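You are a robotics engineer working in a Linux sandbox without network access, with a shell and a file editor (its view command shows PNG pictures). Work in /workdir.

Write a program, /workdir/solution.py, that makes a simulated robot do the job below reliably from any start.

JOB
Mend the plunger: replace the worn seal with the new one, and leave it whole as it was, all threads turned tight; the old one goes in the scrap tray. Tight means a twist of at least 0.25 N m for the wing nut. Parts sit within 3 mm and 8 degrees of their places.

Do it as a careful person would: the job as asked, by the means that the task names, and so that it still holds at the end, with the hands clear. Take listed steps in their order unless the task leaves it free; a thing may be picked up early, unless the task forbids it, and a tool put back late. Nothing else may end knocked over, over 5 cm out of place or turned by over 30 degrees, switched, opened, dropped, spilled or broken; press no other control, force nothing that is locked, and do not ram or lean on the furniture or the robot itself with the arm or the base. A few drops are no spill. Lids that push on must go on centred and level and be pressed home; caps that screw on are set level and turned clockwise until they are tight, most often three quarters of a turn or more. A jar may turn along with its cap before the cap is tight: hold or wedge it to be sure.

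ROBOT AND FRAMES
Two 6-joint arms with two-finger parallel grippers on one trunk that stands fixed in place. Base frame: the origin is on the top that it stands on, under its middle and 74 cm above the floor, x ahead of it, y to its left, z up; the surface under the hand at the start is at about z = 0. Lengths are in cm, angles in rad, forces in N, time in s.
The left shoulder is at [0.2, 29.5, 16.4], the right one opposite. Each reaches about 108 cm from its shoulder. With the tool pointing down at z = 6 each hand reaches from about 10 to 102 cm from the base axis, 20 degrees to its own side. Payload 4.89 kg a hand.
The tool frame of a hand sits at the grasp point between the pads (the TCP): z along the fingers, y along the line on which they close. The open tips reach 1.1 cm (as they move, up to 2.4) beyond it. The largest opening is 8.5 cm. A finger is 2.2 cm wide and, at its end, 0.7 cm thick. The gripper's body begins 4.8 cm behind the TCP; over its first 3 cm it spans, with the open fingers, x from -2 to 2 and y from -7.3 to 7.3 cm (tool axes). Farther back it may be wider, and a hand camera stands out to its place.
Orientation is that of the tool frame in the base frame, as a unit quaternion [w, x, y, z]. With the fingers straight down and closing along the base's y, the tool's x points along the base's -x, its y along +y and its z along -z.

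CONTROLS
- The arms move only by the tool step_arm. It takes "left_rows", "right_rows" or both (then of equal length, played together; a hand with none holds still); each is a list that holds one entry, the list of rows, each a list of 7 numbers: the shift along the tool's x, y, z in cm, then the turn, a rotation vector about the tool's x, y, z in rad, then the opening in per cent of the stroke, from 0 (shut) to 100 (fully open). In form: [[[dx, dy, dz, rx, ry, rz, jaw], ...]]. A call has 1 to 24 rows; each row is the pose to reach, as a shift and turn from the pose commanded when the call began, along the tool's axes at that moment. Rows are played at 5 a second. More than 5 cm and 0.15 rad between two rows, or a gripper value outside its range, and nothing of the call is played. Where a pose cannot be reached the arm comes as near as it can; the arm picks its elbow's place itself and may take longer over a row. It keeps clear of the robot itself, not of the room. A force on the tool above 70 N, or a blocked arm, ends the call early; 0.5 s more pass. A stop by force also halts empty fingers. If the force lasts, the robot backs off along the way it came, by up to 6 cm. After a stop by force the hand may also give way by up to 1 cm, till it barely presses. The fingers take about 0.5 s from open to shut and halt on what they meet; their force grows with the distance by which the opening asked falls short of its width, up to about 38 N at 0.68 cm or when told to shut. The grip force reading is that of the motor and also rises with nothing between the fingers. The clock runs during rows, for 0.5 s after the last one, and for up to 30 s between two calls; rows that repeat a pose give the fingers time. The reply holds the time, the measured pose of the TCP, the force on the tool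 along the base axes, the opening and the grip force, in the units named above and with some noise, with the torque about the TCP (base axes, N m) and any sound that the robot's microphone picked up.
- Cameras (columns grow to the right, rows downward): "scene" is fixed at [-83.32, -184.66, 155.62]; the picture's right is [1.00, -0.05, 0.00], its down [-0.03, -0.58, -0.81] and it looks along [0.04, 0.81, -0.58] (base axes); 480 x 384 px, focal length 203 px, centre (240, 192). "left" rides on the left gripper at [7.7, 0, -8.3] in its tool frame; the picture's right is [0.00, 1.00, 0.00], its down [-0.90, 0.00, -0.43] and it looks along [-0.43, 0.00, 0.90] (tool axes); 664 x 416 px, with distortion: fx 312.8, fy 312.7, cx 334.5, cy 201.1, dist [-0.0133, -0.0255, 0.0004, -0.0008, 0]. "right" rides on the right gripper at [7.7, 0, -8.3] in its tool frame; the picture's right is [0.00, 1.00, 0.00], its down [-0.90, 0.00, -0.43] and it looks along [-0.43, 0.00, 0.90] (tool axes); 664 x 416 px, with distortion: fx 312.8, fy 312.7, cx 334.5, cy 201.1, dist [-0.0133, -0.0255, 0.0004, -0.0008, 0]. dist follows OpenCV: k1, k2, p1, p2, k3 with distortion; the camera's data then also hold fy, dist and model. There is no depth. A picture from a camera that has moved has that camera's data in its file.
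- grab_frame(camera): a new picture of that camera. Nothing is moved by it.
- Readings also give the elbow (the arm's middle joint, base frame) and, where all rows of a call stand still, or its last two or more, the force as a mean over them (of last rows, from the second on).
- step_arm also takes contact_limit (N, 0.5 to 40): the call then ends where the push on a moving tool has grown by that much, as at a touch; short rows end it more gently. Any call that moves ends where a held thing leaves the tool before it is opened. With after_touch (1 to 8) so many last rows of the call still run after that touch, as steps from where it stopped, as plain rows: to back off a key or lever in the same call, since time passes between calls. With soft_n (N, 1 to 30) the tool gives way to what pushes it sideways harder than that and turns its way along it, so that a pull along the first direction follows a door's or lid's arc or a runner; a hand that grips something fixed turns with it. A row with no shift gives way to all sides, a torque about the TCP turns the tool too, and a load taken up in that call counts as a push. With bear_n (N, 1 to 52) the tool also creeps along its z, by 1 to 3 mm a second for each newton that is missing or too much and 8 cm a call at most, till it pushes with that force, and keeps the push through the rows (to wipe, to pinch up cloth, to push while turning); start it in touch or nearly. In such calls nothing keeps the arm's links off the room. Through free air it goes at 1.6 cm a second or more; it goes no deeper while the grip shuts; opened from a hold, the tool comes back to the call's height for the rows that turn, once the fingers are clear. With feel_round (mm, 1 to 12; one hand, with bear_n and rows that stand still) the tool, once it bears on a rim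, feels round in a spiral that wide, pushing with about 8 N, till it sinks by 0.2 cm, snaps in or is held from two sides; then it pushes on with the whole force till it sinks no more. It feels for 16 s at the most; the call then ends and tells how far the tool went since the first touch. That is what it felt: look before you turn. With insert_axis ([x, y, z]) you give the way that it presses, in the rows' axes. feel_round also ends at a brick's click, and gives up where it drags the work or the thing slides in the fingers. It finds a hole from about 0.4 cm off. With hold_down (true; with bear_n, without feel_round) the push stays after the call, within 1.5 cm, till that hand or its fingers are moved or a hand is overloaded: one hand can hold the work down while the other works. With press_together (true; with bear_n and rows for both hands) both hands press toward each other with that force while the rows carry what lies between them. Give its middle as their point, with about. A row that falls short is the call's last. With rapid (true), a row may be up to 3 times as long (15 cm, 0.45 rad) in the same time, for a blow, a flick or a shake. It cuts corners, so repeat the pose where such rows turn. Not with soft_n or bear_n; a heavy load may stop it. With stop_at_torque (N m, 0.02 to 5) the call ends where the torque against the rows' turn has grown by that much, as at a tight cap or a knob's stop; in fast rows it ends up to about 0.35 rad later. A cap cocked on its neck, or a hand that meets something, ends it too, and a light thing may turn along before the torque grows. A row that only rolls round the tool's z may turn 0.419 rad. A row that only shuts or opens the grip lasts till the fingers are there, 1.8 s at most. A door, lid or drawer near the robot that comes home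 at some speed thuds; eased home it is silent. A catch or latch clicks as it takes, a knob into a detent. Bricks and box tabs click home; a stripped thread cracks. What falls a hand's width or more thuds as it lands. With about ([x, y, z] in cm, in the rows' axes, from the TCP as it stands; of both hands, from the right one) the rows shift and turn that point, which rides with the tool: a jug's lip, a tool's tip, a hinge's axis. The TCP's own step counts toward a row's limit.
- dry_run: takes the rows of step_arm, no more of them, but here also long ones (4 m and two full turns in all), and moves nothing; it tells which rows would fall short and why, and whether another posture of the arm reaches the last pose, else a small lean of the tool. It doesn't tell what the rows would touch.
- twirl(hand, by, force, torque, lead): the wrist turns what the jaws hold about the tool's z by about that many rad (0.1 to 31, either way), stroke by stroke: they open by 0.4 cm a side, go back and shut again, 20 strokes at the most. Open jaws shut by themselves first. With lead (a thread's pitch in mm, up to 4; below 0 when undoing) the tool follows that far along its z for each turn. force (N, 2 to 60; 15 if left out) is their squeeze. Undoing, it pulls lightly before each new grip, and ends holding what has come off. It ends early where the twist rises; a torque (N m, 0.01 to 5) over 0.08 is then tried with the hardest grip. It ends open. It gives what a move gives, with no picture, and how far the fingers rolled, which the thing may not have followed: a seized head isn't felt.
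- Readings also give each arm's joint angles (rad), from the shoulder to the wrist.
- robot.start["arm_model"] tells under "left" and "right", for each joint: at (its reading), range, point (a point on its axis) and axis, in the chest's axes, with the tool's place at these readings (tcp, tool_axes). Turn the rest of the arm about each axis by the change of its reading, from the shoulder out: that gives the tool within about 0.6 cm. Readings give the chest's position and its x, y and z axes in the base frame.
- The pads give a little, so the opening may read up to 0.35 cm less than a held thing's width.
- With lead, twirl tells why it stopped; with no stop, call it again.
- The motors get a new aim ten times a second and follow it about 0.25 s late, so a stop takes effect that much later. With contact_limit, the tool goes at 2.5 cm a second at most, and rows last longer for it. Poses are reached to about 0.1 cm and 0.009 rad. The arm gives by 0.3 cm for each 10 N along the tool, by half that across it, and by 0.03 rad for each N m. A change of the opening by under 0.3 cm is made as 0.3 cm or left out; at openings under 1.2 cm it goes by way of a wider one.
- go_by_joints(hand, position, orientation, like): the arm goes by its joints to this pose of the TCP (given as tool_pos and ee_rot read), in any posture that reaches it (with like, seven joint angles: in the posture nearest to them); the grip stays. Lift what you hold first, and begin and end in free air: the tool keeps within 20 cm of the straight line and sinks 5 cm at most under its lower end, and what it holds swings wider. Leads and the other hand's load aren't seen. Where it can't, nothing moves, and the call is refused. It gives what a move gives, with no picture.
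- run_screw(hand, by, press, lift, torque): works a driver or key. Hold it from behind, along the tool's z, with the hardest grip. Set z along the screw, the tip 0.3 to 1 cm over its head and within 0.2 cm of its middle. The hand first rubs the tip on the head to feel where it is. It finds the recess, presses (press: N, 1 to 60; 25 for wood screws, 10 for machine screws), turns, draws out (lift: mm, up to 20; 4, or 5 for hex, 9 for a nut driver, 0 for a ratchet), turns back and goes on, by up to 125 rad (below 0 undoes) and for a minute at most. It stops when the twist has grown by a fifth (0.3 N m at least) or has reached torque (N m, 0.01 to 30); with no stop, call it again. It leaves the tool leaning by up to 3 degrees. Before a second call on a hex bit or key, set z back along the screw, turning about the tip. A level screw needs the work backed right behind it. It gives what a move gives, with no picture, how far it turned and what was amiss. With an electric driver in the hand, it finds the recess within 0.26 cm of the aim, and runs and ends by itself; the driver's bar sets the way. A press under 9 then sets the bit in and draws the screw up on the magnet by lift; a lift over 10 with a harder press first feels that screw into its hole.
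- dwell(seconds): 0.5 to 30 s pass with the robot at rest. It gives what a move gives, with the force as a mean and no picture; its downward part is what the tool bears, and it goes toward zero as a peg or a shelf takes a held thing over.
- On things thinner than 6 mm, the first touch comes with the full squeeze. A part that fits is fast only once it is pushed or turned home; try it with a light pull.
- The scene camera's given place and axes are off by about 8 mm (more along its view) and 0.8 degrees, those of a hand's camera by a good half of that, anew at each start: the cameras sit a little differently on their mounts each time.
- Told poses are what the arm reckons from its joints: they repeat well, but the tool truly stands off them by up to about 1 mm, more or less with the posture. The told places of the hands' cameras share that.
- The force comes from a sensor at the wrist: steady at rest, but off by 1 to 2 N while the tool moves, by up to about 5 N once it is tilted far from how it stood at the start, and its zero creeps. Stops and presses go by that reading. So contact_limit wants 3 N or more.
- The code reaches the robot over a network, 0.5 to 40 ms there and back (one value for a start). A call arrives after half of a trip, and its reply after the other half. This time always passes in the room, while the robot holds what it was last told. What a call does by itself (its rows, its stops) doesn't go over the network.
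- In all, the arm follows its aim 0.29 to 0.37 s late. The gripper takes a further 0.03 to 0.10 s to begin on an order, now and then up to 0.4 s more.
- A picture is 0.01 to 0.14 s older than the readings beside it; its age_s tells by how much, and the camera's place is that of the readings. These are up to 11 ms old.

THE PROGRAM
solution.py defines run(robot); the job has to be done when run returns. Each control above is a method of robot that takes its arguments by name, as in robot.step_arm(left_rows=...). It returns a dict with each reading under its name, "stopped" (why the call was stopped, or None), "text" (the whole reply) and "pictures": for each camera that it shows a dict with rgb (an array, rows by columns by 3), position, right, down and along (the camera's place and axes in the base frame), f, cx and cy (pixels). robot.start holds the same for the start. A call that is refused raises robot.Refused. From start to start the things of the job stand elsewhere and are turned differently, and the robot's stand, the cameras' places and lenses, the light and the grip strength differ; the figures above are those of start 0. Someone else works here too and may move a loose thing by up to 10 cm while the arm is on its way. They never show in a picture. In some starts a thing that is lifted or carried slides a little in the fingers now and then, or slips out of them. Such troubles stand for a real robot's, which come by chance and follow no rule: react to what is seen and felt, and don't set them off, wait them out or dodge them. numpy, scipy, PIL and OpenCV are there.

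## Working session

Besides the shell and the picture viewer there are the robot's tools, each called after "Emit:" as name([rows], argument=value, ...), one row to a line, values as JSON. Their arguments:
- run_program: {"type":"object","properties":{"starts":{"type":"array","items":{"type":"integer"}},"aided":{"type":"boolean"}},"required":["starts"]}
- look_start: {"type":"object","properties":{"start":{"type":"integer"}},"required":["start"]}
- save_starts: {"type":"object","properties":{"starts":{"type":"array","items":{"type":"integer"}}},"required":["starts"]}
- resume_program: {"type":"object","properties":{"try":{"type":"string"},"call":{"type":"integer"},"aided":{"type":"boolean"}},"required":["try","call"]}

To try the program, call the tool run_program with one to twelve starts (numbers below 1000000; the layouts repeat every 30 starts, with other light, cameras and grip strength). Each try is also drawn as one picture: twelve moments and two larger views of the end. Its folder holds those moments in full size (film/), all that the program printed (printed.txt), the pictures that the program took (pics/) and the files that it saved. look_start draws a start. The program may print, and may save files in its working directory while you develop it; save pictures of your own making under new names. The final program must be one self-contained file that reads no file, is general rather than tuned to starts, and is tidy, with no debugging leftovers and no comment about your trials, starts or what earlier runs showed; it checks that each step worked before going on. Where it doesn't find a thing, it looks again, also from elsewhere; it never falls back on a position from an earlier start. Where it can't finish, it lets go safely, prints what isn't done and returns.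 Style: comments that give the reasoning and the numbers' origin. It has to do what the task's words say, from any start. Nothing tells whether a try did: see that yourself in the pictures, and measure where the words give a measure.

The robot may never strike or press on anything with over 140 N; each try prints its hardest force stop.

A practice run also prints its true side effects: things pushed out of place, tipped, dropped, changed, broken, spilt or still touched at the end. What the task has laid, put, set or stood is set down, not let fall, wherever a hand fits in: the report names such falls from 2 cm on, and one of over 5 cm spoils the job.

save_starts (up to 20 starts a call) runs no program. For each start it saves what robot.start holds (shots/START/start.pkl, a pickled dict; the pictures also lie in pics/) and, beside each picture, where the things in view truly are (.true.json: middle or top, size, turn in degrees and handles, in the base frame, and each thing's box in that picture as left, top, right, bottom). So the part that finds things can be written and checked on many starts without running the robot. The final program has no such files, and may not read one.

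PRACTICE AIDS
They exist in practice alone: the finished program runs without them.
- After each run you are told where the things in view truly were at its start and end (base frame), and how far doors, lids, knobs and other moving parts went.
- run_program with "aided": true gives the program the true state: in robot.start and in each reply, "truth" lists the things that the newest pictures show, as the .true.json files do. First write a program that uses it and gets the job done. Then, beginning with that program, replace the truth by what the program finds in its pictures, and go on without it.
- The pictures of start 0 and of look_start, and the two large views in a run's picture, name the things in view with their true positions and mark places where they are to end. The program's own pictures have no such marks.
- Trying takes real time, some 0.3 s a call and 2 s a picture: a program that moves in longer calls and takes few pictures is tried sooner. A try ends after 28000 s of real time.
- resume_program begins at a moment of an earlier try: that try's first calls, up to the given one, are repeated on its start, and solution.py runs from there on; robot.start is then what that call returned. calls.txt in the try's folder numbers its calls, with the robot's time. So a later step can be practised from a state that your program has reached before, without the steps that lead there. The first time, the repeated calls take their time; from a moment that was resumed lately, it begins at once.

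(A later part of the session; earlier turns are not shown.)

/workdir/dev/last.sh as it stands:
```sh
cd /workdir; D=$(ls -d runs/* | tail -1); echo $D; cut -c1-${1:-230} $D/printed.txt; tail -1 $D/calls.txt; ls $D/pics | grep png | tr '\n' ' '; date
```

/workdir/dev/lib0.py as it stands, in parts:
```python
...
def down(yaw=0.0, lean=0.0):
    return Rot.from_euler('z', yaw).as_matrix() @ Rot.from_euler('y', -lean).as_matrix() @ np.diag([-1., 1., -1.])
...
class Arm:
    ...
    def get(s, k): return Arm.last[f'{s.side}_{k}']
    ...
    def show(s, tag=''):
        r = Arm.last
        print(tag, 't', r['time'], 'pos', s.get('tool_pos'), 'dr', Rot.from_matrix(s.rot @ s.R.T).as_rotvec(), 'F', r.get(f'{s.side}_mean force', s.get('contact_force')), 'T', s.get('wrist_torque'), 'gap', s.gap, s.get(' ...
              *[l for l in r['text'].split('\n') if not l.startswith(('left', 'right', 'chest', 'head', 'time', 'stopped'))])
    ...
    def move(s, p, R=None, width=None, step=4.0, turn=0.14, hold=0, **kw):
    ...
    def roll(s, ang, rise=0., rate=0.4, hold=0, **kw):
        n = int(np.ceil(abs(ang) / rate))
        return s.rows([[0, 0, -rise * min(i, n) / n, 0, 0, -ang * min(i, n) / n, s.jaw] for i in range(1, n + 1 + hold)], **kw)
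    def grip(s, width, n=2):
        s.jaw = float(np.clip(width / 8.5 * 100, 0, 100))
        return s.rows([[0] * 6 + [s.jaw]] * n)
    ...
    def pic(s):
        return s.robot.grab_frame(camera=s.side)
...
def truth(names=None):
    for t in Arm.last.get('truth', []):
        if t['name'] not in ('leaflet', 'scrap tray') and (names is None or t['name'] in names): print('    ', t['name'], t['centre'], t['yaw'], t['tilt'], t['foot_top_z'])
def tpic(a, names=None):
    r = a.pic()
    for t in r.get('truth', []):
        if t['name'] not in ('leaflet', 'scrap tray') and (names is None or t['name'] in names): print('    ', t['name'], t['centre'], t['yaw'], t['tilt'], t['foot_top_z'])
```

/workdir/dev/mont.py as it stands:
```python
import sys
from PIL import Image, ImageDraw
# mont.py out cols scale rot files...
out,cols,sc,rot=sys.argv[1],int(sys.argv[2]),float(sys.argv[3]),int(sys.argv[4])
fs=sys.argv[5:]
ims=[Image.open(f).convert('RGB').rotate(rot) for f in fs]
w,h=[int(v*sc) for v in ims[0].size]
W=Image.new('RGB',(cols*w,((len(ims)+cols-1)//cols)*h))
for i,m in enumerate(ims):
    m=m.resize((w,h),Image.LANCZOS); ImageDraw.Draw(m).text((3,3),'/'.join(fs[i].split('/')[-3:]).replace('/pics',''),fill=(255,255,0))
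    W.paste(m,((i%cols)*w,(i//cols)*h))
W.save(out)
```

Emit:
resume_program(try="runs/010_start3", call=301, aided=true)

```text
start 3: the program ran to its end; ended at 559 s after 40 calls; force stops 0; side effects: none; picture: runs/011_start3/film.png
truly, at the start (base frame, cm): new seal middle [24.2, -31.6, 0.8], turned -23.0 degrees; brass spacer middle [30.0, -12.0, 8.4], turned -90.0 degrees; seal middle [30.0, -12.0, 10.6], turned -90.0 degrees; follower middle [30.0, -12.0, 11.5], turned -90.0 degrees; wing nut middle [30.0, -12.0, 14.2], turned -90.0 degrees; worn seal middle [30.0, -12.0, 7.4], turned -90.0 degrees; scrap tray top [27.3, 11.5, 0.4], turned -97.0 degrees; leaflet middle [51.2, -20.0, 13.3], turned -100.0 degrees; scrap tray middle [27.3, 11.5, 1.2], turned -97.0 degrees
truly, at the end (base frame, cm): new seal middle [24.2, -31.6, 0.8], turned -23.0 degrees; seal middle [30.0, -12.1, 10.2], turned -90.0 degrees; follower middle [30.0, -12.0, 11.1], turned -90.0 degrees; wing nut middle [30.0, -12.0, 14.2], turned 70.0 degrees; worn seal middle [27.3, 11.5, 1.2], turned -90.0 degrees; scrap tray top [27.3, 11.5, 0.4], turned -97.0 degrees; leaflet middle [51.2, -20.0, 13.3], turned -100.0 degrees; scrap tray middle [27.3, 11.5, 1.2], turned -97.0 degrees
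12.01, 15.39] dr [-0.     0.001  0.02 ] F [0.49, 0.15, 0.18] T [-0.03, 0.01, 0.48] gap 2.25 41.8 
     wing nut [30.0, -12.0, 14.2] 70.0 0 [12.8, 15.6]
 tighten t 529.9 pos [30.02, -12.0, 15.39] dr [-0.     0.001  0.014] F [0.75, 0.4, -0.07] T [-0.11, 0.05, 0.37] gap 2.27 41.8 
     wing nut [30.0, -12.0, 14.2] 70.0 0 [12.8, 15.6]
 tighten t 531.1 pos [30.03, -12.0, 15.39] dr [-0.     0.001  0.011] F [0.5, 0.48, 0.24] T [-0.06, 0.06, 0.32] gap 2.27 41.8 
     wing nut [30.0, -12.0, 14.2] 70.0 0 [12.8, 15.6]
 tighten t 532.3 pos [30.04, -12.0, 15.39] dr [-0.     0.001  0.014] F [0.65, 0.28, 0.02] T [-0.05, 0.06, 0.27] gap 2.27 42.2 
     wing nut [30.0, -12.0, 14.2] 70.0 0 [12.8, 15.6]
 tighten t 533.6 pos [30.04, -12.0, 15.39] dr [-0.001  0.003  0.011] F [0.34, 0.29, 0.01] T [-0.04, -0.02, 0.24] gap 2.27 41.5 
     wing nut [30.0, -12.0, 14.2] 70.0 0 [12.8, 15.6]
 tighten t 534.8 pos [30.04, -12.0, 15.39] dr [-0.001  0.001  0.009] F [0.54, 0.78, -0.2] T [-0.14, 0.02, 0.18] gap 2.27 42.2 
     wing nut [30.0, -12.0, 14.2] 70.0 0 [12.8, 15.6]
 tighten t 536.0 pos [30.01, -12.03, 15.38] dr [0.004 0.    0.009] F [-0.11, 3.42, -0.15] T [-0.04, 0.0, 0.14] gap 2.27 41.4 
     wing nut [30.0, -12.0, 14.2] 70.0 0 [12.8, 15.6]
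 tighten t 537.2 pos [30.01, -12.05, 15.38] dr [0.007 0.003 0.041] F [-4.58, 6.84, 0.12] T [-0.03, -0.03, 0.09] gap 2.27 42.0 
     wing nut [30.0, -12.0, 14.2] 70.0 0 [12.8, 15.6]
 tighten t 538.4 pos [30.02, -12.08, 15.4] dr [0.022 0.011 0.068] F [-8.87, 16.67, 0.24] T [0.02, 0.01, 0.05] gap 2.27 41.8 
     wing nut [30.0, -12.0, 14.2] 70.0 0 [12.8, 15.6]
 tighten t 539.7 pos [30.03, -12.11, 15.39] dr [0.033 0.016 0.102] F [-12.84, 24.54, 0.19] T [0.02, 0.04, 0.17] gap 2.27 42.0 
     wing nut [30.0, -12.0, 14.2] 70.0 0 [12.8, 15.6]
 tighten t 541.0 pos [30.04, -12.14, 15.36] dr [0.044 0.02  0.129] F [-14.97, 32.33, 0.17] T [0.13, 0.0, 0.19] gap 2.33 41.9 
     wing nut [30.0, -12.0, 14.2] 70.0 0 [12.8, 15.6]
 tighten t 542.2 pos [30.05, -12.17, 15.35] dr [0.054 0.025 0.163] F [-19.53, 40.68, 0.1] T [0.21, 0.09, 0.39] gap 2.33 41.7 
     wing nut [30.0, -12.0, 14.2] 70.0 0 [12.8, 15.6]
     wing nut [30.0, -12.0, 14.2] 70.0 0 [12.8, 15.6]
A t 550.3 pos [30.83, -15.73, 28.15] dr [0.05  0.02  0.166] F [-0.03, 1.2, -0.55] T [-0.15, 0.04, 0.02] gap 8.53 0.1 
[0.394, -0.384, 0.0, 2.044, 1.656, 1.517, 0.229] [-8.99, -47.51, 55.78]
L t 554.3 pos [28.03, 16.16, 51.52] dr [-0.001 -0.    -0.   ] F [1.77, 0.82, 1.01] T [0.06, 0.1, -0.29] gap 6.35 0.0
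```

```bash
bash /workdir/dev/last.sh 400 | awk '/tighten/{printf "%s ", $0; getline; print $5,$6; next} {print}' | sed -E 's/pos.*dr/dr/; s/F \[[^]]*\]//'
```

```text
runs/011_start3
 tighten t 506.8 dr [-0.     0.     0.012]  T [-0.07, 0.1, 0.25] gap 2.27 41.6  14.2] 84.0
 tighten t 508.0 dr [-0.     0.     0.009]  T [-0.02, 0.0, 0.29] gap 2.27 41.6  14.2] 81.0
 tighten t 509.2 dr [-0.     0.     0.014]  T [-0.1, -0.03, 0.28] gap 2.27 41.7  14.2] 79.0
 tighten t 510.4 dr [-0.     0.     0.012]  T [-0.03, -0.03, 0.35] gap 2.27 42.4  14.2] 77.0
 tighten t 511.6 dr [-0.001  0.002  0.016]  T [-0.03, 0.08, 0.33] gap 2.27 41.8  14.2] 75.0
 tighten t 512.9 dr [0.    0.003 0.011]  T [-0.05, 0.01, 0.31] gap 2.27 41.9  14.2] 72.0
 tighten t 514.1 dr [0.    0.006 0.018]  T [-0.05, 0.03, 0.32] gap 2.27 42.2  14.2] 70.0
 tighten t 515.3 dr [0.001 0.006 0.011]  T [-0.12, -0.07, 0.31] gap 2.27 41.4  14.2] 70.0
 tighten t 516.5 dr [0.    0.003 0.012]  T [-0.01, -0.01, 0.27] gap 2.27 42.2  14.2] 70.0
 tighten t 517.7 dr [0.    0.003 0.012]  T [-0.02, 0.02, 0.22] gap 2.27 42.2  14.2] 70.0
 tighten t 519.0 dr [0.002 0.004 0.011]  T [-0.11, 0.01, 0.2] gap 2.27 42.0  14.2] 70.0
 tighten t 520.2 dr [0.004 0.005 0.012]  T [-0.02, 0.02, 0.16] gap 2.27 41.6  14.2] 70.0
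 tighten t 521.4 dr [0.004 0.005 0.01 ]  T [-0.11, 0.02, 0.1] gap 2.27 42.2  14.2] 70.0
 tighten t 522.6 dr [ 0.002 -0.003  0.006]  T [-0.12, 0.06, 0.07] gap 2.25 41.6  14.2] 70.0
 tighten t 523.8 dr [ 0.003 -0.002  0.006]  T [-0.02, 0.09, 0.07] gap 2.25 42.1  14.2] 70.0
 tighten t 525.0 dr [ 0.003 -0.002  0.012]  T [-0.03, 0.01, 0.16] gap 2.25 41.5  14.2] 70.0
 tighten t 526.2 dr [ 0.003 -0.002  0.011]  T [-0.08, -0.01, 0.26] gap 2.25 42.3  14.2] 70.0
 tighten t 527.5 dr [-0.     0.001  0.013]  T [-0.06, 0.09, 0.34] gap 2.25 41.9  14.2] 70.0
 tighten t 528.7 dr [-0.     0.001  0.02 ]  T [-0.03, 0.01, 0.48] gap 2.25 41.8  14.2] 70.0
 tighten t 529.9 dr [-0.     0.001  0.014]  T [-0.11, 0.05, 0.37] gap 2.27 41.8  14.2] 70.0
 tighten t 531.1 dr [-0.     0.001  0.011]  T [-0.06, 0.06, 0.32] gap 2.27 41.8  14.2] 70.0
 tighten t 532.3 dr [-0.     0.001  0.014]  T [-0.05, 0.06, 0.27] gap 2.27 42.2  14.2] 70.0
 tighten t 533.6 dr [-0.001  0.003  0.011]  T [-0.04, -0.02, 0.24] gap 2.27 41.5  14.2] 70.0
 tighten t 534.8 dr [-0.001  0.001  0.009]  T [-0.14, 0.02, 0.18] gap 2.27 42.2  14.2] 70.0
 tighten t 536.0 dr [0.004 0.    0.009]  T [-0.04, 0.0, 0.14] gap 2.27 41.4  14.2] 70.0
 tighten t 537.2 dr [0.007 0.003 0.041]  T [-0.03, -0.03, 0.09] gap 2.27 42.0  14.2] 70.0
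 tighten t 538.4 dr [0.022 0.011 0.068]  T [0.02, 0.01, 0.05] gap 2.27 41.8  14.2] 70.0
 tighten t 539.7 dr [0.033 0.016 0.102]  T [0.02, 0.04, 0.17] gap 2.27 42.0  14.2] 70.0
 tighten t 541.0 dr [0.044 0.02  0.129]  T [0.13, 0.0, 0.19] gap 2.33 41.9  14.2] 70.0
 tighten t 542.2 dr [0.054 0.025 0.163]  T [0.21, 0.09, 0.39] gap 2.33 41.7  14.2] 70.0
     wing nut [30.0, -12.0, 14.2] 70.0 0 [12.8, 15.6]
A t 550.3 dr [0.05  0.02  0.166]  T [-0.15, 0.04, 0.02] gap 8.53 0.1 
[0.394, -0.384, 0.0, 2.044, 1.656, 1.517, 0.229] [-8.99, -47.51, 55.78]
L t 554.3 dr [-0.001 -0.    -0.   ]  T [0.06, 0.1, -0.29] gap 6.35 0.0 
341 559.2 s grab_frame
386_right.png 389_left.png 391_left.png 393_left.png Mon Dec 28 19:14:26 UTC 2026
```

```bash
cd /workdir && P=runs/011_start3/pics; python3 dev/mont.py m.png 2 1.3 180 $P/389_left.png $P/391_left.png $P/393_left.png $P/386_right.png; cat $P/389_left.json; cat > dev/e9.py <<'E'
def run(robot):
    A = Arm(robot, 'right'); L = Arm(robot, 'left')
    A.grip(7.5)
    A.move([30, -12, 15.9], down(-0.08), hold=2); A.show('over')
    A.grip(0); A.show('g'); tpic(A, ['wing nut'])
    for k in range(22):
        A.roll(-0.03, hold=2); A.show(' tighten'); truth(['wing nut'])
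        if abs(A.get('wrist_torque')[2]) > 1.3: break
    A.grip(7.5); A.move([30, -12, 25], down(0)); tpic(A, ['wing nut'])
    L.move([30, 55, 50], down(0), hold=2)
    base = np.array([6, -42.])
    for xy in [(24.2, -31.6), (13, -22.2), (20.7, -27), (22, -36), (10, -25), (19.7, -18.1), (30, -42)]:
        A.move([*(base + (xy - base) / np.linalg.norm(xy - base) * 32), 25], down(0.5), hold=1)
        rad = np.arctan2(*(xy - base)[::-1])
        print(xy, round(np.linalg.norm(xy - base), 1))
        for lean in (0, 0.2, 0.35, 0.5, 0.65):
            out = ''
            for dy in (-1.0, -0.5, 0, 0.5, 1.0):
                R = down(rad + dy, -lean)
                w = Rot.from_matrix(A.R.T @ R).as_rotvec()
                rows = [[*map(float, A.R.T @ (np.array([*xy, 0.6]) - R[:, 2] * d - A.p)), *map(float, w), 80] for d in (20, 8, 2)]
                r = robot.dry_run(right_rows=[rows])
                t = r['text']
                out += ' ok ' if 'short' not in t else ' ' + t.split('short: row ')[1].split(' (')[0].replace(', ', '') + ' '
            print('   ', lean, out)
    print(r)
E
cat dev/lib0.py dev/e9.py > solution.py
```

```text
{"position": [28.14, 27.0, 48.3], "right": [1.0, 0.0016, -0.0016], "down": [0.0017, -0.0061, 1.0], "along": [0.0016, -1.0, -0.0061], "f": 312.8, "cx": 334.5, "cy": 201.1, "fy": 312.7, "dist": [-0.0133, -0.0255, 0.0004, -0.0008, 0], "model": "radial", "age_s": 0.096}
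```

View /workdir/m.png

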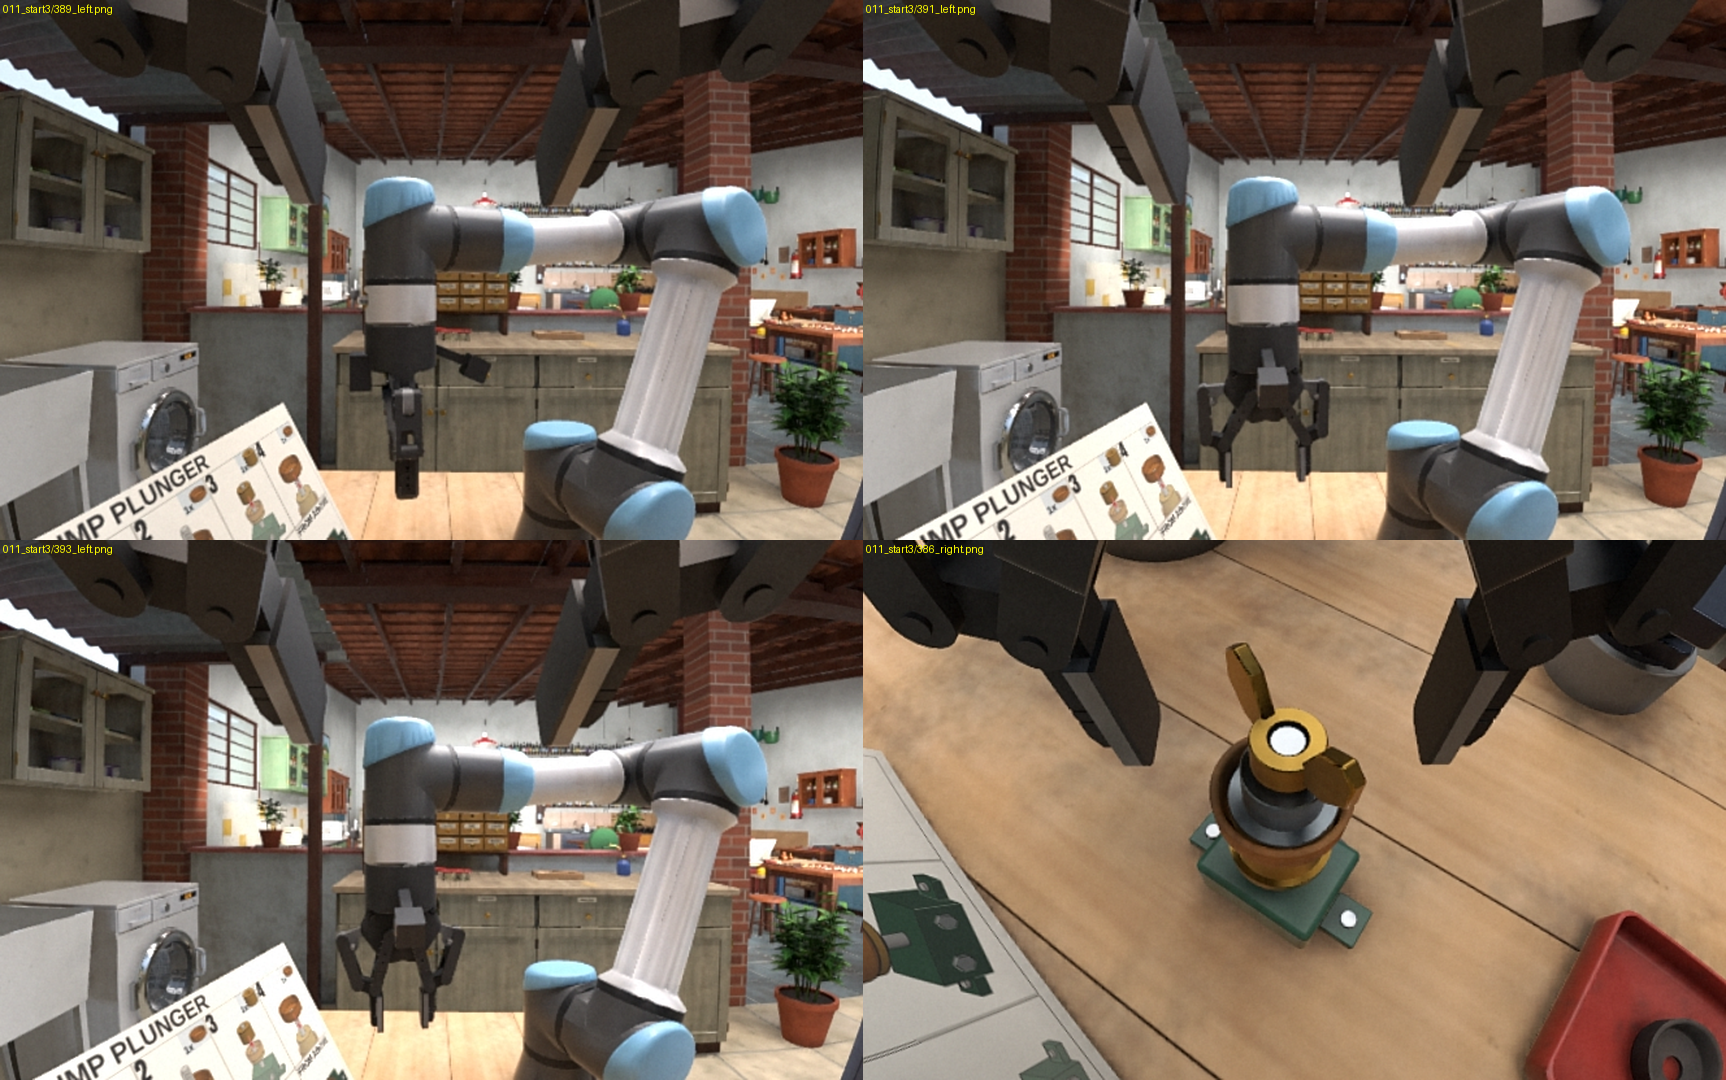

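Emit:
resume_program(try="runs/010_start3", call=301, aided=true)

```text
start 3: the program ran to its end; ended at 561 s after 212 calls; force stops 0; side effects: none; picture: runs/012_start3/film.png
truly, at the start (base frame, cm): new seal middle [24.2, -31.6, 0.8], turned -23.0 degrees; brass spacer middle [30.0, -12.0, 8.4], turned -90.0 degrees; seal middle [30.0, -12.0, 10.6], turned -90.0 degrees; follower middle [30.0, -12.0, 11.5], turned -90.0 degrees; wing nut middle [30.0, -12.0, 14.2], turned -90.0 degrees; worn seal middle [30.0, -12.0, 7.4], turned -90.0 degrees; scrap tray top [27.3, 11.5, 0.4], turned -97.0 degrees; leaflet middle [51.2, -20.0, 13.3], turned -100.0 degrees; scrap tray middle [27.3, 11.5, 1.2], turned -97.0 degrees
truly, at the end (base frame, cm): new seal middle [24.2, -31.6, 0.8], turned -23.0 degrees; brass spacer middle [30.0, -12.0, 8.0], turned -89.0 degrees; seal middle [30.0, -12.1, 10.2], turned -90.0 degrees; follower middle [30.0, -12.0, 11.1], turned -90.0 degrees; wing nut middle [30.0, -12.0, 14.2], turned 70.0 degrees; worn seal middle [27.3, 11.5, 1.2], turned -90.0 degrees; scrap tray top [27.3, 11.5, 0.4], turned -97.0 degrees; leaflet middle [51.2, -20.0, 13.3], turned -100.0 degrees
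.2 
     wing nut [30.0, -12.0, 14.2] 70.0 0 [12.8, 15.6]
 tighten t 540.3 pos [30.03, -12.02, 15.91] dr [0.001 0.002 0.003] F [-0.18, 0.8, -0.15] T [-0.05, -0.02, -0.13] gap 5.35 38.8 
     wing nut [30.0, -12.0, 14.2] 70.0 0 [12.8, 15.6]
     wing nut [30.0, -12.0, 14.2] 70.0 0 [12.8, 15.6]
(24.2, -31.6) 21.0
    0  23  23  3  3  3 
    0.2  3  ok  ok  ok  3 
    0.35  ok  ok  ok  ok  ok 
    0.5  ok  ok  ok  ok  ok 
    0.65  ok  ok  ok  ok  ok 
(13, -22.2) 21.0
    0  23  23  3  3  3 
    0.2  3  ok  ok  ok  3 
    0.35  ok  ok  ok  ok  ok 
    0.5  ok  ok  ok  ok  ok 
    0.65  ok  ok  ok  ok  123 
(20.7, -27) 21.0
    0  23  23  3  3  3 
    0.2  3  ok  ok  ok  3 
    0.35  ok  ok  ok  ok  ok 
    0.5  ok  ok  ok  ok  ok 
    0.65  ok  ok  ok  ok  ok 
(22, -36) 17.1
    0  23  23  123  123  123 
    0.2  23  23  3  3  3 
    0.35  23  3  ok  ok  3 
    0.5  3  ok  ok  ok  ok 
    0.65  ok  ok  ok  ok  ok 
(10, -25) 17.5
    0  23  23  123  123  123 
    0.2  23  23  3  3  3 
    0.35  23  3  ok  ok  3 
    0.5  3  ok  ok  ok  ok 
    0.65  ok  ok  ok  ok  12 
(19.7, -18.1) 27.5
    0  ok  ok  ok  ok  ok 
    0.2  ok  ok  ok  ok  ok 
    0.35  ok  ok  ok  ok  ok 
    0.5  ok  ok  ok  ok  ok 
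    0.65  ok  ok  ok  ok  ok 
(30, -42) 24.0
    0  3  3  3  3  3 
    0.2  ok  ok  ok  ok  ok 
    0.35  ok  ok  ok  ok  ok 
    0.5  ok  ok  ok  ok  ok 
    0.65  ok  ok  ok  ok  ok 
{'stopped': None, 'text': 'every row is in reach', 'every row is in reach': '', 'truth': [{'name': 'new seal', 'centre': [24.2, -31.6, 0.8], 'size': [5.2, 5.2, 1.6], 'yaw': -23.0, 'tilt': 0, 'foot_top_z': [0.0, 1.6]}, {'name': 'brass spacer', 'centre': [30.0, -12.0, 8.0], 'size': [4.1, 4.1, 2.8], 'yaw': -89.0, 'tilt': 0, 'foot_top_z': [6.6, 9.4]}, {'name': 'seal', 'centre': [30.0, -12.1, 10.2], 'size': [5.2, 5.2, 1.6], 'yaw': -90.0, 'tilt': 0, 'foot_top_z': [9.4, 11.0]}, {'name': 'follower', 'centre': [30.0, -12.0, 11.1], 'size': [4.1, 4.1, 2.6], 'yaw': -90.0, 'tilt': 0, 'foot_top_z': [9.8, 12.4]}, {'name': 'wing nut', 'centre': [30.0, -12.0, 14.2], 'size': [5.6, 2.3, 2.8], 'yaw': 70.0, 'tilt': 0, 'foot_top_z': [12.8, 15.6]}, {'name': 'worn seal', 'centre': [27.3, 11.5, 1.2], 'size': [5.2, 5.2, 1.6], 'yaw': -90.0, 'tilt': 0, 'foot_top_z': [0.4, 2.0]}, {'name': 'scrap tray', 'top': [27.3, 11.5, 0.4], 'size': [12.6, 9.6], 'yaw': -97.0}, {'name': 'leaflet', 'centre': [51.2, -20.0, 13.3], 'size': [42.0, 19.3, 26.5], 'yaw': -100.0, 'tilt': 0, 'foot_top_z': [0.0, 26.5]}], 'pictures': {}}
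```

```bash
bash /workdir/dev/last.sh 400 | awk '/tighten/{printf "%s ", $0; getline; print $5,$6; next} {print}' | sed -E 's/pos.*dr/dr/'
```

```text
runs/012_start3
over t 510.2 dr [ 0.    -0.     0.006] F [-0.02, 0.72, -0.53] T [-0.09, 0.04, 0.0] gap 7.53 0.1 
g t 512.0 dr [ 0.    -0.     0.006] F [0.02, 0.77, 0.03] T [-0.03, -0.02, 0.01] gap 5.6 41.4 
     wing nut [30.0, -12.0, 14.2] 85.0 0 [12.8, 15.6]
 tighten t 513.2 dr [ 0.    -0.     0.008] F [0.57, 0.65, 0.02] T [-0.1, 0.03, 0.23] gap 5.6 41.4  14.2] 83.0
 tighten t 514.5 dr [-0.    -0.002  0.01 ] F [0.68, 0.14, -0.35] T [0.01, 0.07, 0.27] gap 5.6 41.3  14.2] 82.0
 tighten t 515.7 dr [-0.    -0.002  0.014] F [0.16, 0.26, 0.11] T [-0.03, 0.0, 0.25] gap 5.6 41.6  14.2] 80.0
 tighten t 516.9 dr [-0.    -0.002  0.014] F [0.01, 0.0, -0.27] T [0.02, -0.06, 0.31] gap 5.6 41.3  14.2] 79.0
 tighten t 518.1 dr [-0.    -0.002  0.016] F [0.41, 0.58, -0.31] T [-0.1, 0.01, 0.3] gap 5.6 41.8  14.2] 77.0
 tighten t 519.3 dr [-0.    -0.002  0.011] F [-0.29, 0.07, -0.33] T [0.0, -0.1, 0.32] gap 5.6 41.5  14.2] 75.0
 tighten t 520.5 dr [-0.    -0.002  0.013] F [0.14, 0.17, 0.24] T [-0.03, -0.03, 0.34] gap 5.6 41.4  14.2] 73.0
 tighten t 521.8 dr [-0.    -0.002  0.013] F [0.01, 0.24, -0.63] T [-0.02, -0.07, 0.35] gap 5.6 41.3  14.2] 72.0
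 tighten t 523.0 dr [ 0.002 -0.002  0.016] F [0.05, 0.04, -0.53] T [0.01, -0.01, 0.43] gap 5.6 41.5  14.2] 70.0
 tighten t 524.2 dr [ 0.002 -0.002  0.016] F [0.4, 0.21, -0.13] T [0.0, 0.05, 0.59] gap 5.6 41.2  14.2] 70.0
 tighten t 526.3 dr [ 0.002 -0.     0.021] F [-1.12, 0.69, -0.53] T [-0.03, -0.02, 0.63] gap 5.6 40.3  14.2] 70.0
 tighten t 527.5 dr [ 0.    -0.     0.027] F [-0.05, 0.03, -3.05] T [-0.06, 0.03, 0.73] gap 5.6 41.0  14.2] 70.0
 tighten t 528.7 dr [0.    0.002 0.02 ] F [-0.14, 0.24, -3.53] T [-0.01, 0.02, 0.55] gap 5.6 40.8  14.2] 70.0
 tighten t 529.9 dr [0.    0.002 0.017] F [0.31, 0.75, -3.38] T [-0.09, 0.06, 0.48] gap 5.6 40.5  14.2] 70.0
 tighten t 531.1 dr [0.001 0.002 0.014] F [-0.98, -0.75, -3.01] T [-0.07, 0.03, 0.37] gap 5.6 39.5  14.2] 70.0
 tighten t 532.4 dr [0.001 0.002 0.013] F [-0.29, -1.33, -3.09] T [-0.11, 0.05, 0.35] gap 5.55 39.6  14.2] 70.0
 tighten t 533.6 dr [0.001 0.002 0.01 ] F [0.07, 0.67, -3.2] T [-0.05, 0.01, 0.25] gap 5.55 38.3  14.2] 70.0
 tighten t 534.8 dr [0.001 0.002 0.011] F [0.41, 1.11, -3.17] T [-0.08, 0.05, 0.19] gap 5.53 37.6  14.2] 70.0
 tighten t 536.0 dr [0.003 0.001 0.005] F [-0.13, 0.9, -3.18] T [-0.06, 0.0, 0.1] gap 5.47 35.3  14.2] 70.0
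 tighten t 537.2 dr [0.001 0.002 0.006] F [-0.03, 0.2, -0.63] T [-0.04, 0.02, 0.04] gap 5.45 34.2  14.2] 70.0
 tighten t 539.1 dr [ 0.001  0.002 -0.003] F [-0.36, 0.66, -0.36] T [-0.08, -0.07, -0.09] gap 5.4 40.2  14.2] 70.0
 tighten t 540.3 dr [0.001 0.002 0.003] F [-0.18, 0.8, -0.15] T [-0.05, -0.02, -0.13] gap 5.35 38.8  14.2] 70.0
     wing nut [30.0, -12.0, 14.2] 70.0 0 [12.8, 15.6]
(24.2, -31.6) 21.0
    0  23  23  3  3  3 
    0.2  3  ok  ok  ok  3 
    0.35  ok  ok  ok  ok  ok 
    0.5  ok  ok  ok  ok  ok 
    0.65  ok  ok  ok  ok  ok 
(13, -22.2) 21.0
    0  23  23  3  3  3 
    0.2  3  ok  ok  ok  3 
    0.35  ok  ok  ok  ok  ok 
    0.5  ok  ok  ok  ok  ok 
    0.65  ok  ok  ok  ok  123 
(20.7, -27) 21.0
    0  23  23  3  3  3 
    0.2  3  ok  ok  ok  3 
    0.35  ok  ok  ok  ok  ok 
    0.5  ok  ok  ok  ok  ok 
    0.65  ok  ok  ok  ok  ok 
(22, -36) 17.1
    0  23  23  123  123  123 
    0.2  23  23  3  3  3 
    0.35  23  3  ok  ok  3 
    0.5  3  ok  ok  ok  ok 
    0.65  ok  ok  ok  ok  ok 
(10, -25) 17.5
    0  23  23  123  123  123 
    0.2  23  23  3  3  3 
    0.35  23  3  ok  ok  3 
    0.5  3  ok  ok  ok  ok 
    0.65  ok  ok  ok  ok  12 
(19.7, -18.1) 27.5
    0  ok  ok  ok  ok  ok 
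    0.2  ok  ok  ok  ok  ok 
    0.35  ok  ok  ok  ok  ok 
    0.5  ok  ok  ok  ok  ok 
    0.65  ok  ok  ok  ok  ok 
(30, -42) 24.0
    0  3  3  3  3  3 
    0.2  ok  ok  ok  ok  ok 
    0.35  ok  ok  ok  ok  ok 
    0.5  ok  ok  ok  ok  ok 
    0.65  ok  ok  ok  ok  ok 
{'stopped': None, 'text': 'every row is in reach', 'every row is in reach': '', 'truth': [{'name': 'new seal', 'centre': [24.2, -31.6, 0.8], 'size': [5.2, 5.2, 1.6], 'yaw': -23.0, 'tilt': 0, 'foot_top_z': [0.0, 1.6]}, {'name': 'brass spacer', 'centre': [30.0, -12.0, 8.0], 'size': [4.1, 4.1, 2.8], 'yaw': -89.0, 'tilt': 0, 'foot_top_z': [6.6, 9.4]}, {'name': 'seal', 'centre': [30.0, -12.1, 10.2], 's
513 561.2 s dry_run
356_right.png 382_right.png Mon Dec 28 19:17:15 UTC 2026
```

```bash
cd /workdir && df -h . | tail -1; cat > dev/c1.py <<'E'
REC = []
def rec(a, tag):
    r = a.pic()
    p = dict(r['pictures'][a.side]); p['rgb'] = cv2.imencode('.png', p['rgb'])[1].tobytes()
    REC.append(dict(tag=tag, pic=p, pos=a.pos, rot=a.rot, gap=a.gap, truth=r.get('truth'), q=a.get('joint angles')))
    pickle.dump(REC, open('rec.pkl', 'wb'))
    return {t['name']: t for t in r.get('truth', [])}
def campose(c, yaw, lean):
    R = down(yaw, lean); return np.array(c) - R @ np.array([7.7, 0, -8.3]), R
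def run(robot):
    A = Arm(robot, 'right'); L = Arm(robot, 'left')
    L.move([58, 30, 58], down(0), hold=1); L.show('park')
    A.move([*A.p[:2], 45])
    T = {}
    A.move(*campose([15, -14, 50], 0, 0.35), hold=3); A.show('S2'); T.update(rec(A, 'leaflet'))
    A.move(*campose([23, -3, 53], 0, -0.25), hold=3); A.show('S1'); T.update(rec(A, 'survey'))
    if 'wing nut' not in T: return
    x, y, _ = T['wing nut']['centre']
    A.move([x, y, 30], down(0), hold=3); A.show('high'); rec(A, 'cal')
    A.move([x, y, 20], down(0), hold=3); A.show('c0'); rec(A, 'cal')
    A.roll(-np.pi/2, hold=3); A.show('c-'); rec(A, 'cal')
    A.roll(np.pi, hold=3); A.show('c+'); rec(A, 'cal')
    A.move([x + 5, y + 1, 24], down(np.pi/2), hold=3); A.show('side'); rec(A, 'cal')
    if 'new seal' in T:
        x, y, _ = T['new seal']['centre']
        yaw = np.arctan2(y + 42, x - 6); r = np.hypot(y + 42, x - 6)
        A.move([x, y, 22], down(yaw, -0.35 if r < 27 else 0), hold=3); A.show('new'); rec(A, 'new')
E
cat dev/lib0.py dev/c1.py > solution.py
```

```text
/dev/vda        252G  1.5G   80G   2% /
```

Emit:
run_program(starts=[0,1,2,4,19,20], aided=true)

```text
start 0: the program ran to its end; ended at 23 s after 18 calls; force stops 0; side effects: none; picture: runs/013_start0/film.png
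truly, at the start (base frame, cm): brass spacer middle [30.0, -12.0, 8.4], turned -90.0 degrees; worn seal middle [30.0, -12.0, 7.4], turned -90.0 degrees; scrap tray top [21.5, 6.0, 0.4], turned -77.0 degrees; leaflet middle [53.4, -24.2, 13.3], turned -78.0 degrees
truly, at the end (base frame, cm): new seal middle [26.3, -22.6, 0.8], turned -109.0 degrees; brass spacer middle [30.0, -12.0, 8.4], turned -90.0 degrees; seal middle [30.0, -12.0, 10.6], turned -90.0 degrees; follower middle [30.0, -12.0, 11.5], turned -90.0 degrees; wing nut middle [30.0, -12.0, 14.2], turned -90.0 degrees; worn seal middle [30.0, -12.0, 7.4], turned -90.0 degrees; scrap tray top [21.5, 6.0, 0.4], turned -77.0 degrees; leaflet middle [53.4, -24.2, 13.3], turned -78.0 degrees; scrap tray middle [21.5, 6.0, 1.2], turned -77.0 degrees
park t 2.7 pos [57.95, 30.01, 57.99] dr [0. 0. 0.] F [0.2, 0.3, -0.1] T [-0.04, 0.02, 0.0] gap 8.52 0.0 
S2 t 7.3 pos [25.03, -14.02, 44.87] dr [ 0.004  0.004 -0.001] F [0.51, 0.3, 0.78] T [-0.04, 0.09, 0.03] gap 8.52 0.1 
S1 t 9.6 pos [28.35, -3.02, 43.08] dr [ 0.004  0.001 -0.002] F [-0.77, 0.17, 0.19] T [0.02, -0.09, -0.01] gap 8.52 0.1 
high t 11.6 pos [29.89, -12.05, 30.03] dr [-0.002  0.002 -0.002] F [0.35, 0.09, 0.07] T [-0.03, -0.02, 0.01] gap 8.52 0.2 
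c0 t 13.5 pos [29.9, -12.04, 20.02] dr [-0.002  0.002 -0.002] F [0.42, 0.14, 0.21] T [-0.03, 0.02, 0.01] gap 8.52 0.0 
c- t 15.6 pos [29.91, -12.04, 20.01] dr [-0.     0.003 -0.   ] F [-0.04, 0.05, 0.59] T [0.03, -0.03, 0.02] gap 8.52 0.2 
c+ t 18.4 pos [29.89, -12.03, 20.0] dr [-0.  0. -0.] F [-0.14, -0.02, 0.62] T [0.0, -0.04, 0.03] gap 8.52 0.1 
side t 20.1 pos [34.95, -11.01, 24.01] dr [0. 0. 0.] F [-0.15, 0.19, 0.38] T [-0.11, -0.1, 0.0] gap 8.52 0.0 
new t 22.5 pos [26.23, -22.61, 22.0] dr [0.    0.    0.002] F [-0.11, 0.04, 0.29] T [-0.05, 0.0, 0.01] gap 8.52 0.2

start 1: the program ran to its end; ended at 22 s after 18 calls; force stops 0; side effects: none; picture: runs/013_start1/film.png
truly, at the start (base frame, cm): worn seal middle [30.0, -2.0, 7.4], turned -90.0 degrees; scrap tray top [36.9, 31.3, 0.4], turned -89.0 degrees; leaflet middle [55.1, -26.4, 13.3], turned -95.0 degrees; scrap tray middle [36.9, 31.3, 1.2], turned -89.0 degrees
truly, at the end (base frame, cm): new seal middle [24.1, -16.7, 0.8], turned 51.0 degrees; brass spacer middle [30.0, -2.0, 8.4], turned -90.0 degrees; seal middle [30.0, -2.0, 10.6], turned -90.0 degrees; follower middle [30.0, -2.0, 11.5], turned -90.0 degrees; wing nut middle [30.0, -2.0, 14.2], turned -90.0 degrees; worn seal middle [30.0, -2.0, 7.4], turned -90.0 degrees; scrap tray top [36.9, 31.3, 0.4], turned -89.0 degrees; leaflet middle [55.1, -26.4, 13.3], turned -95.0 degrees
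park t 2.1 pos [57.96, 29.95, 58.01] dr [0. 0. 0.] F [0.0, -0.6, -0.1] T [0.08, -0.01, -0.03] gap 8.53 0.2 
S2 t 6.3 pos [25.08, -14.0, 44.83] dr [ 0.002  0.    -0.002] F [0.89, 0.04, -0.74] T [0.02, 0.16, -0.03] gap 8.53 0.1 
S1 t 8.6 pos [28.44, -3.04, 43.06] dr [-0.     0.001 -0.002] F [-0.35, 0.25, 0.86] T [-0.05, -0.03, 0.01] gap 8.53 0.1 
high t 10.7 pos [29.99, -2.01, 29.99] dr [-0.    -0.    -0.002] F [1.05, 0.47, -0.24] T [-0.07, 0.08, -0.01] gap 8.53 0.1 
c0 t 12.6 pos [29.97, -1.95, 20.04] dr [-0.     0.    -0.002] F [0.39, 0.48, -0.25] T [-0.03, 0.01, 0.01] gap 8.53 0.1 
c- t 14.8 pos [30.03, -1.95, 20.04] dr [-0.     0.    -0.001] F [0.29, 0.13, -0.07] T [-0.04, 0.07, -0.01] gap 8.53 0.2 
c+ t 17.7 pos [30.02, -1.95, 20.02] dr [ 0.003  0.    -0.003] F [0.29, 0.16, 0.05] T [-0.05, 0.06, 0.0] gap 8.53 0.1 
side t 19.4 pos [35.01, -1.03, 24.05] dr [ 0.003 -0.    -0.003] F [0.46, 0.19, 0.69] T [-0.03, 0.1, -0.02] gap 8.53 0.1 
new t 21.7 pos [24.09, -16.71, 21.99] dr [-0.001  0.002  0.003] F [-0.13, -0.4, -0.23] T [-0.08, 0.01, -0.01] gap 8.53 0.0

start 2: the program ran to its end; ended at 22 s after 18 calls; force stops 0; side effects: none; picture: runs/013_start2/film.png
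truly, at the start (base frame, cm): brass spacer middle [30.0, -12.0, 8.4], turned -90.0 degrees; worn seal middle [30.0, -12.0, 7.4], turned -90.0 degrees; scrap tray top [30.8, 24.2, 0.4], turned -115.0 degrees; leaflet middle [53.6, -14.3, 13.3], turned -109.0 degrees; scrap tray middle [30.8, 24.2, 1.2], turned -115.0 degrees
truly, at the end (base frame, cm): new seal middle [16.7, -8.0, 0.8], turned -62.0 degrees; brass spacer middle [30.0, -12.0, 8.4], turned -90.0 degrees; seal middle [30.0, -12.0, 10.6], turned -90.0 degrees; follower middle [30.0, -12.0, 11.5], turned -90.0 degrees; wing nut middle [30.0, -12.0, 14.2], turned -90.0 degrees; worn seal middle [30.0, -12.0, 7.4], turned -90.0 degrees; scrap tray top [30.8, 24.2, 0.4], turned -115.0 degrees; leaflet middle [53.6, -14.3, 13.3], turned -109.0 degrees; scrap tray middle [30.8, 24.2, 1.2], turned -115.0 degrees
park t 2.3 pos [58.03, 29.98, 58.03] dr [0.    0.    0.002] F [0.1, 0.2, -0.3] T [-0.06, 0.0, -0.02] gap 8.51 0.0 
S2 t 6.7 pos [25.07, -14.01, 44.83] dr [-0.003  0.     0.004] F [0.68, 0.14, 0.27] T [-0.01, 0.16, 0.0] gap 8.51 0.1 
S1 t 9.1 pos [28.46, -3.0, 43.08] dr [-0.002 -0.003  0.002] F [0.87, 0.85, 0.47] T [-0.08, 0.14, 0.02] gap 8.51 0.0 
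high t 11.2 pos [29.99, -12.05, 30.05] dr [0.006 0.002 0.002] F [1.45, 0.47, -0.46] T [-0.17, 0.13, -0.01] gap 8.51 0.0 
c0 t 13.1 pos [29.99, -12.06, 20.02] dr [0.006 0.002 0.002] F [0.98, -0.1, 0.02] T [0.1, 0.09, 0.0] gap 8.51 0.1 
c- t 15.2 pos [29.99, -12.06, 20.01] dr [ 0.    -0.003 -0.003] F [1.06, 0.44, 0.24] T [-0.09, 0.18, -0.02] gap 8.51 0.0 
c+ t 18.1 pos [29.98, -12.05, 20.0] dr [-0.001 -0.001 -0.003] F [0.6, 0.5, 0.4] T [-0.09, 0.08, -0.01] gap 8.51 0.0 
side t 19.9 pos [34.99, -11.05, 24.0] dr [-0.    -0.003 -0.003] F [0.47, 0.1, 0.6] T [0.01, -0.02, -0.01] gap 8.51 0.2 
new t 22.2 pos [16.68, -8.04, 22.07] dr [0.    0.003 0.001] F [0.45, 0.55, 0.45] T [-0.08, 0.14, 0.01] gap 8.51 0.0

start 4: the program ran to its end; ended at 23 s after 18 calls; force stops 0; side effects: none; picture: runs/013_start4/film.png
truly, at the start (base frame, cm): new seal middle [20.7, -27.0, 0.8], turned -176.0 degrees; brass spacer middle [15.0, -2.0, 8.4], turned -90.0 degrees; seal middle [15.0, -2.0, 10.6], turned -90.0 degrees; follower middle [15.0, -2.0, 11.5], turned -90.0 degrees; wing nut middle [15.0, -2.0, 14.2], turned -90.0 degrees; worn seal middle [15.0, -2.0, 7.4], turned -90.0 degrees; scrap tray top [5.8, 19.1, 0.4], turned -60.0 degrees; leaflet middle [41.9, -6.5, 13.3], turned -83.0 degrees
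truly, at the end (base frame, cm): new seal middle [20.7, -27.0, 0.8], turned -176.0 degrees; brass spacer middle [15.0, -2.0, 8.4], turned -90.0 degrees; seal middle [15.0, -2.0, 10.6], turned -90.0 degrees; follower middle [15.0, -2.0, 11.5], turned -90.0 degrees; wing nut middle [15.0, -2.0, 14.2], turned -90.0 degrees; worn seal middle [15.0, -2.0, 7.4], turned -90.0 degrees; scrap tray top [5.8, 19.1, 0.4], turned -60.0 degrees; leaflet middle [41.9, -6.5, 13.3], turned -83.0 degrees
park t 2.7 pos [57.99, 30.0, 57.96] dr [0. 0. 0.] F [0.3, 0.4, 0.2] T [-0.06, 0.03, -0.02] gap 8.52 0.0 
S2 t 7.2 pos [25.01, -14.08, 44.88] dr [0.004 0.    0.003] F [-1.79, 1.76, -0.21] T [-0.22, -0.17, -0.07] gap 8.52 0.1 
S1 t 9.5 pos [28.4, -3.02, 43.12] dr [ 0.004 -0.003  0.001] F [-0.61, 0.18, -0.06] T [0.04, -0.08, -0.02] gap 8.52 0.0 
high t 11.8 pos [14.98, -1.98, 30.04] dr [ 0.002 -0.     0.002] F [-0.89, 1.1, -0.59] T [-0.14, -0.15, 0.0] gap 8.52 0.0 
c0 t 13.7 pos [15.01, -2.05, 20.08] dr [ 0.002 -0.     0.002] F [-0.5, 0.46, -0.24] T [-0.05, -0.11, 0.01] gap 8.52 0.1 
c- t 15.8 pos [15.01, -2.05, 20.07] dr [0.003 0.    0.003] F [-0.2, 0.27, 0.22] T [-0.03, -0.04, 0.01] gap 8.52 0.0 
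c+ t 18.7 pos [14.99, -2.04, 20.05] dr [ 0.004  0.001 -0.001] F [-0.78, 0.62, 0.06] T [-0.06, -0.08, 0.01] gap 8.52 0.0 
side t 20.4 pos [20.01, -1.05, 24.02] dr [ 0.004  0.001 -0.001] F [-0.52, 0.29, -0.71] T [-0.04, -0.11, 0.0] gap 8.52 0.1 
new t 23.1 pos [20.67, -26.99, 22.0] dr [0.001 0.002 0.003] F [-0.32, 0.24, 0.33] T [-0.11, -0.03, 0.02] gap 8.52 0.1

start 19: the program ran to its end; ended at 21 s after 18 calls; force stops 0; side effects: none; picture: runs/013_start19/film.png
truly, at the start (base frame, cm): new seal middle [13.0, -22.2, 0.8], turned -66.0 degrees; seal middle [15.0, 3.0, 10.6], turned -90.0 degrees; follower middle [15.0, 3.0, 11.5], turned -90.0 degrees; wing nut middle [15.0, 3.0, 14.2], turned -90.0 degrees; scrap tray top [6.0, 22.1, 0.4], turned -68.0 degrees; leaflet middle [39.0, -1.4, 13.3], turned -100.0 degrees
truly, at the end (base frame, cm): new seal middle [13.0, -22.2, 0.8], turned -66.0 degrees; seal middle [15.0, 3.0, 10.6], turned -90.0 degrees; follower middle [15.0, 3.0, 11.5], turned -90.0 degrees; wing nut middle [15.0, 3.0, 14.2], turned -90.0 degrees; scrap tray top [6.0, 22.1, 0.4], turned -68.0 degrees; leaflet middle [39.0, -1.4, 13.3], turned -100.0 degrees
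park t 1.9 pos [57.93, 29.95, 57.99] dr [ 0.     0.    -0.002] F [-0.4, 1.0, -0.2] T [-0.14, -0.04, -0.01] gap 8.53 0.1 
S2 t 5.3 pos [25.14, -14.04, 44.91] dr [-0.002  0.002 -0.002] F [1.21, -1.4, 0.78] T [0.16, 0.23, 0.09] gap 8.53 0.0 
S1 t 7.6 pos [28.44, -3.01, 43.11] dr [0.    0.005 0.   ] F [-0.84, 1.05, -0.46] T [-0.11, -0.07, 0.02] gap 8.53 0.0 
high t 9.9 pos [14.99, 3.0, 30.04] dr [ 0.004  0.002 -0.   ] F [0.04, 0.07, -0.44] T [0.07, 0.0, 0.02] gap 8.53 0.0 
c0 t 11.8 pos [15.01, 2.95, 20.07] dr [0.004 0.002 0.   ] F [0.32, 0.1, -0.43] T [0.01, 0.03, 0.02] gap 8.53 0.1 
c- t 13.9 pos [15.0, 3.02, 20.06] dr [ 0.    -0.003  0.003] F [-0.08, -0.31, -0.11] T [0.03, -0.04, 0.02] gap 8.53 0.1 
c+ t 16.8 pos [14.97, 3.03, 20.05] dr [ 0.001 -0.004  0.003] F [0.12, -0.14, -0.04] T [0.03, 0.02, 0.01] gap 8.53 0.1 
side t 18.5 pos [19.98, 3.99, 24.08] dr [ 0.001 -0.004  0.003] F [0.22, -0.16, -0.08] T [-0.03, 0.02, -0.01] gap 8.53 0.1 
new t 21.2 pos [12.96, -22.13, 22.05] dr [-0.001  0.003 -0.001] F [-0.78, -0.35, -1.83] T [-0.12, 0.0, 0.02] gap 8.53 0.0

start 20: the program ran to its end; ended at 22 s after 18 calls; force stops 0; side effects: none; picture: runs/013_start20/film.png
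truly, at the start (base frame, cm): new seal middle [28.8, -5.5, 0.8], turned 148.0 degrees; scrap tray top [32.1, 12.3, 0.4], turned -91.0 degrees; leaflet middle [48.5, -30.8, 13.3], turned -87.0 degrees; scrap tray middle [32.1, 12.3, 1.2], turned -91.0 degrees
truly, at the end (base frame, cm): new seal middle [28.8, -5.5, 0.8], turned 148.0 degrees; seal middle [20.0, -12.0, 10.6], turned -90.0 degrees; follower middle [20.0, -12.0, 11.5], turned -90.0 degrees; wing nut middle [20.0, -12.0, 14.2], turned -90.0 degrees; worn seal middle [20.0, -12.0, 7.4], turned -90.0 degrees; scrap tray top [32.1, 12.3, 0.4], turned -91.0 degrees; scrap tray middle [32.1, 12.3, 1.2], turned -91.0 degrees; leaflet middle [48.5, -30.8, 13.3], turned -87.0 degrees
park t 2.5 pos [58.01, 30.0, 58.03] dr [0. 0. 0.] F [-0.2, -0.3, -0.3] T [0.03, -0.03, 0.0] gap 8.53 0.0 
S2 t 6.9 pos [25.09, -14.04, 44.83] dr [ 0.003  0.004 -0.004] F [-0.11, -0.9, -0.59] T [0.2, 0.05, 0.06] gap 8.53 0.0 
S1 t 9.2 pos [28.39, -2.97, 43.02] dr [-0.004  0.001 -0.001] F [-0.1, 0.87, -0.55] T [-0.09, 0.03, 0.04] gap 8.53 0.1 
high t 11.6 pos [20.0, -12.01, 29.97] dr [-0.    -0.002 -0.002] F [0.07, 0.28, -0.91] T [-0.04, 0.04, 0.01] gap 8.53 0.0 
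c0 t 13.5 pos [19.98, -11.98, 19.96] dr [-0.    -0.002 -0.002] F [0.82, 0.19, -0.79] T [-0.03, 0.12, 0.02] gap 8.53 0.0 
c- t 15.6 pos [19.98, -11.98, 19.95] dr [-0.003 -0.     0.003] F [-0.03, -0.47, -0.31] T [0.08, 0.02, 0.01] gap 8.53 0.1 
c+ t 18.6 pos [19.97, -11.98, 19.93] dr [ 0.003  0.003 -0.   ] F [0.14, -0.1, -0.07] T [0.06, 0.0, 0.03] gap 8.53 0.1 
side t 20.3 pos [24.98, -11.0, 23.99] dr [ 0.004  0.001 -0.003] F [0.05, -0.82, -0.13] T [0.11, -0.03, 0.0] gap 8.53 0.0 
new t 22.5 pos [28.79, -5.47, 21.97] dr [ 0.003  0.004 -0.   ] F [0.13, 0.42, -0.63] T [-0.11, 0.02, 0.01] gap 8.53 0.0
```

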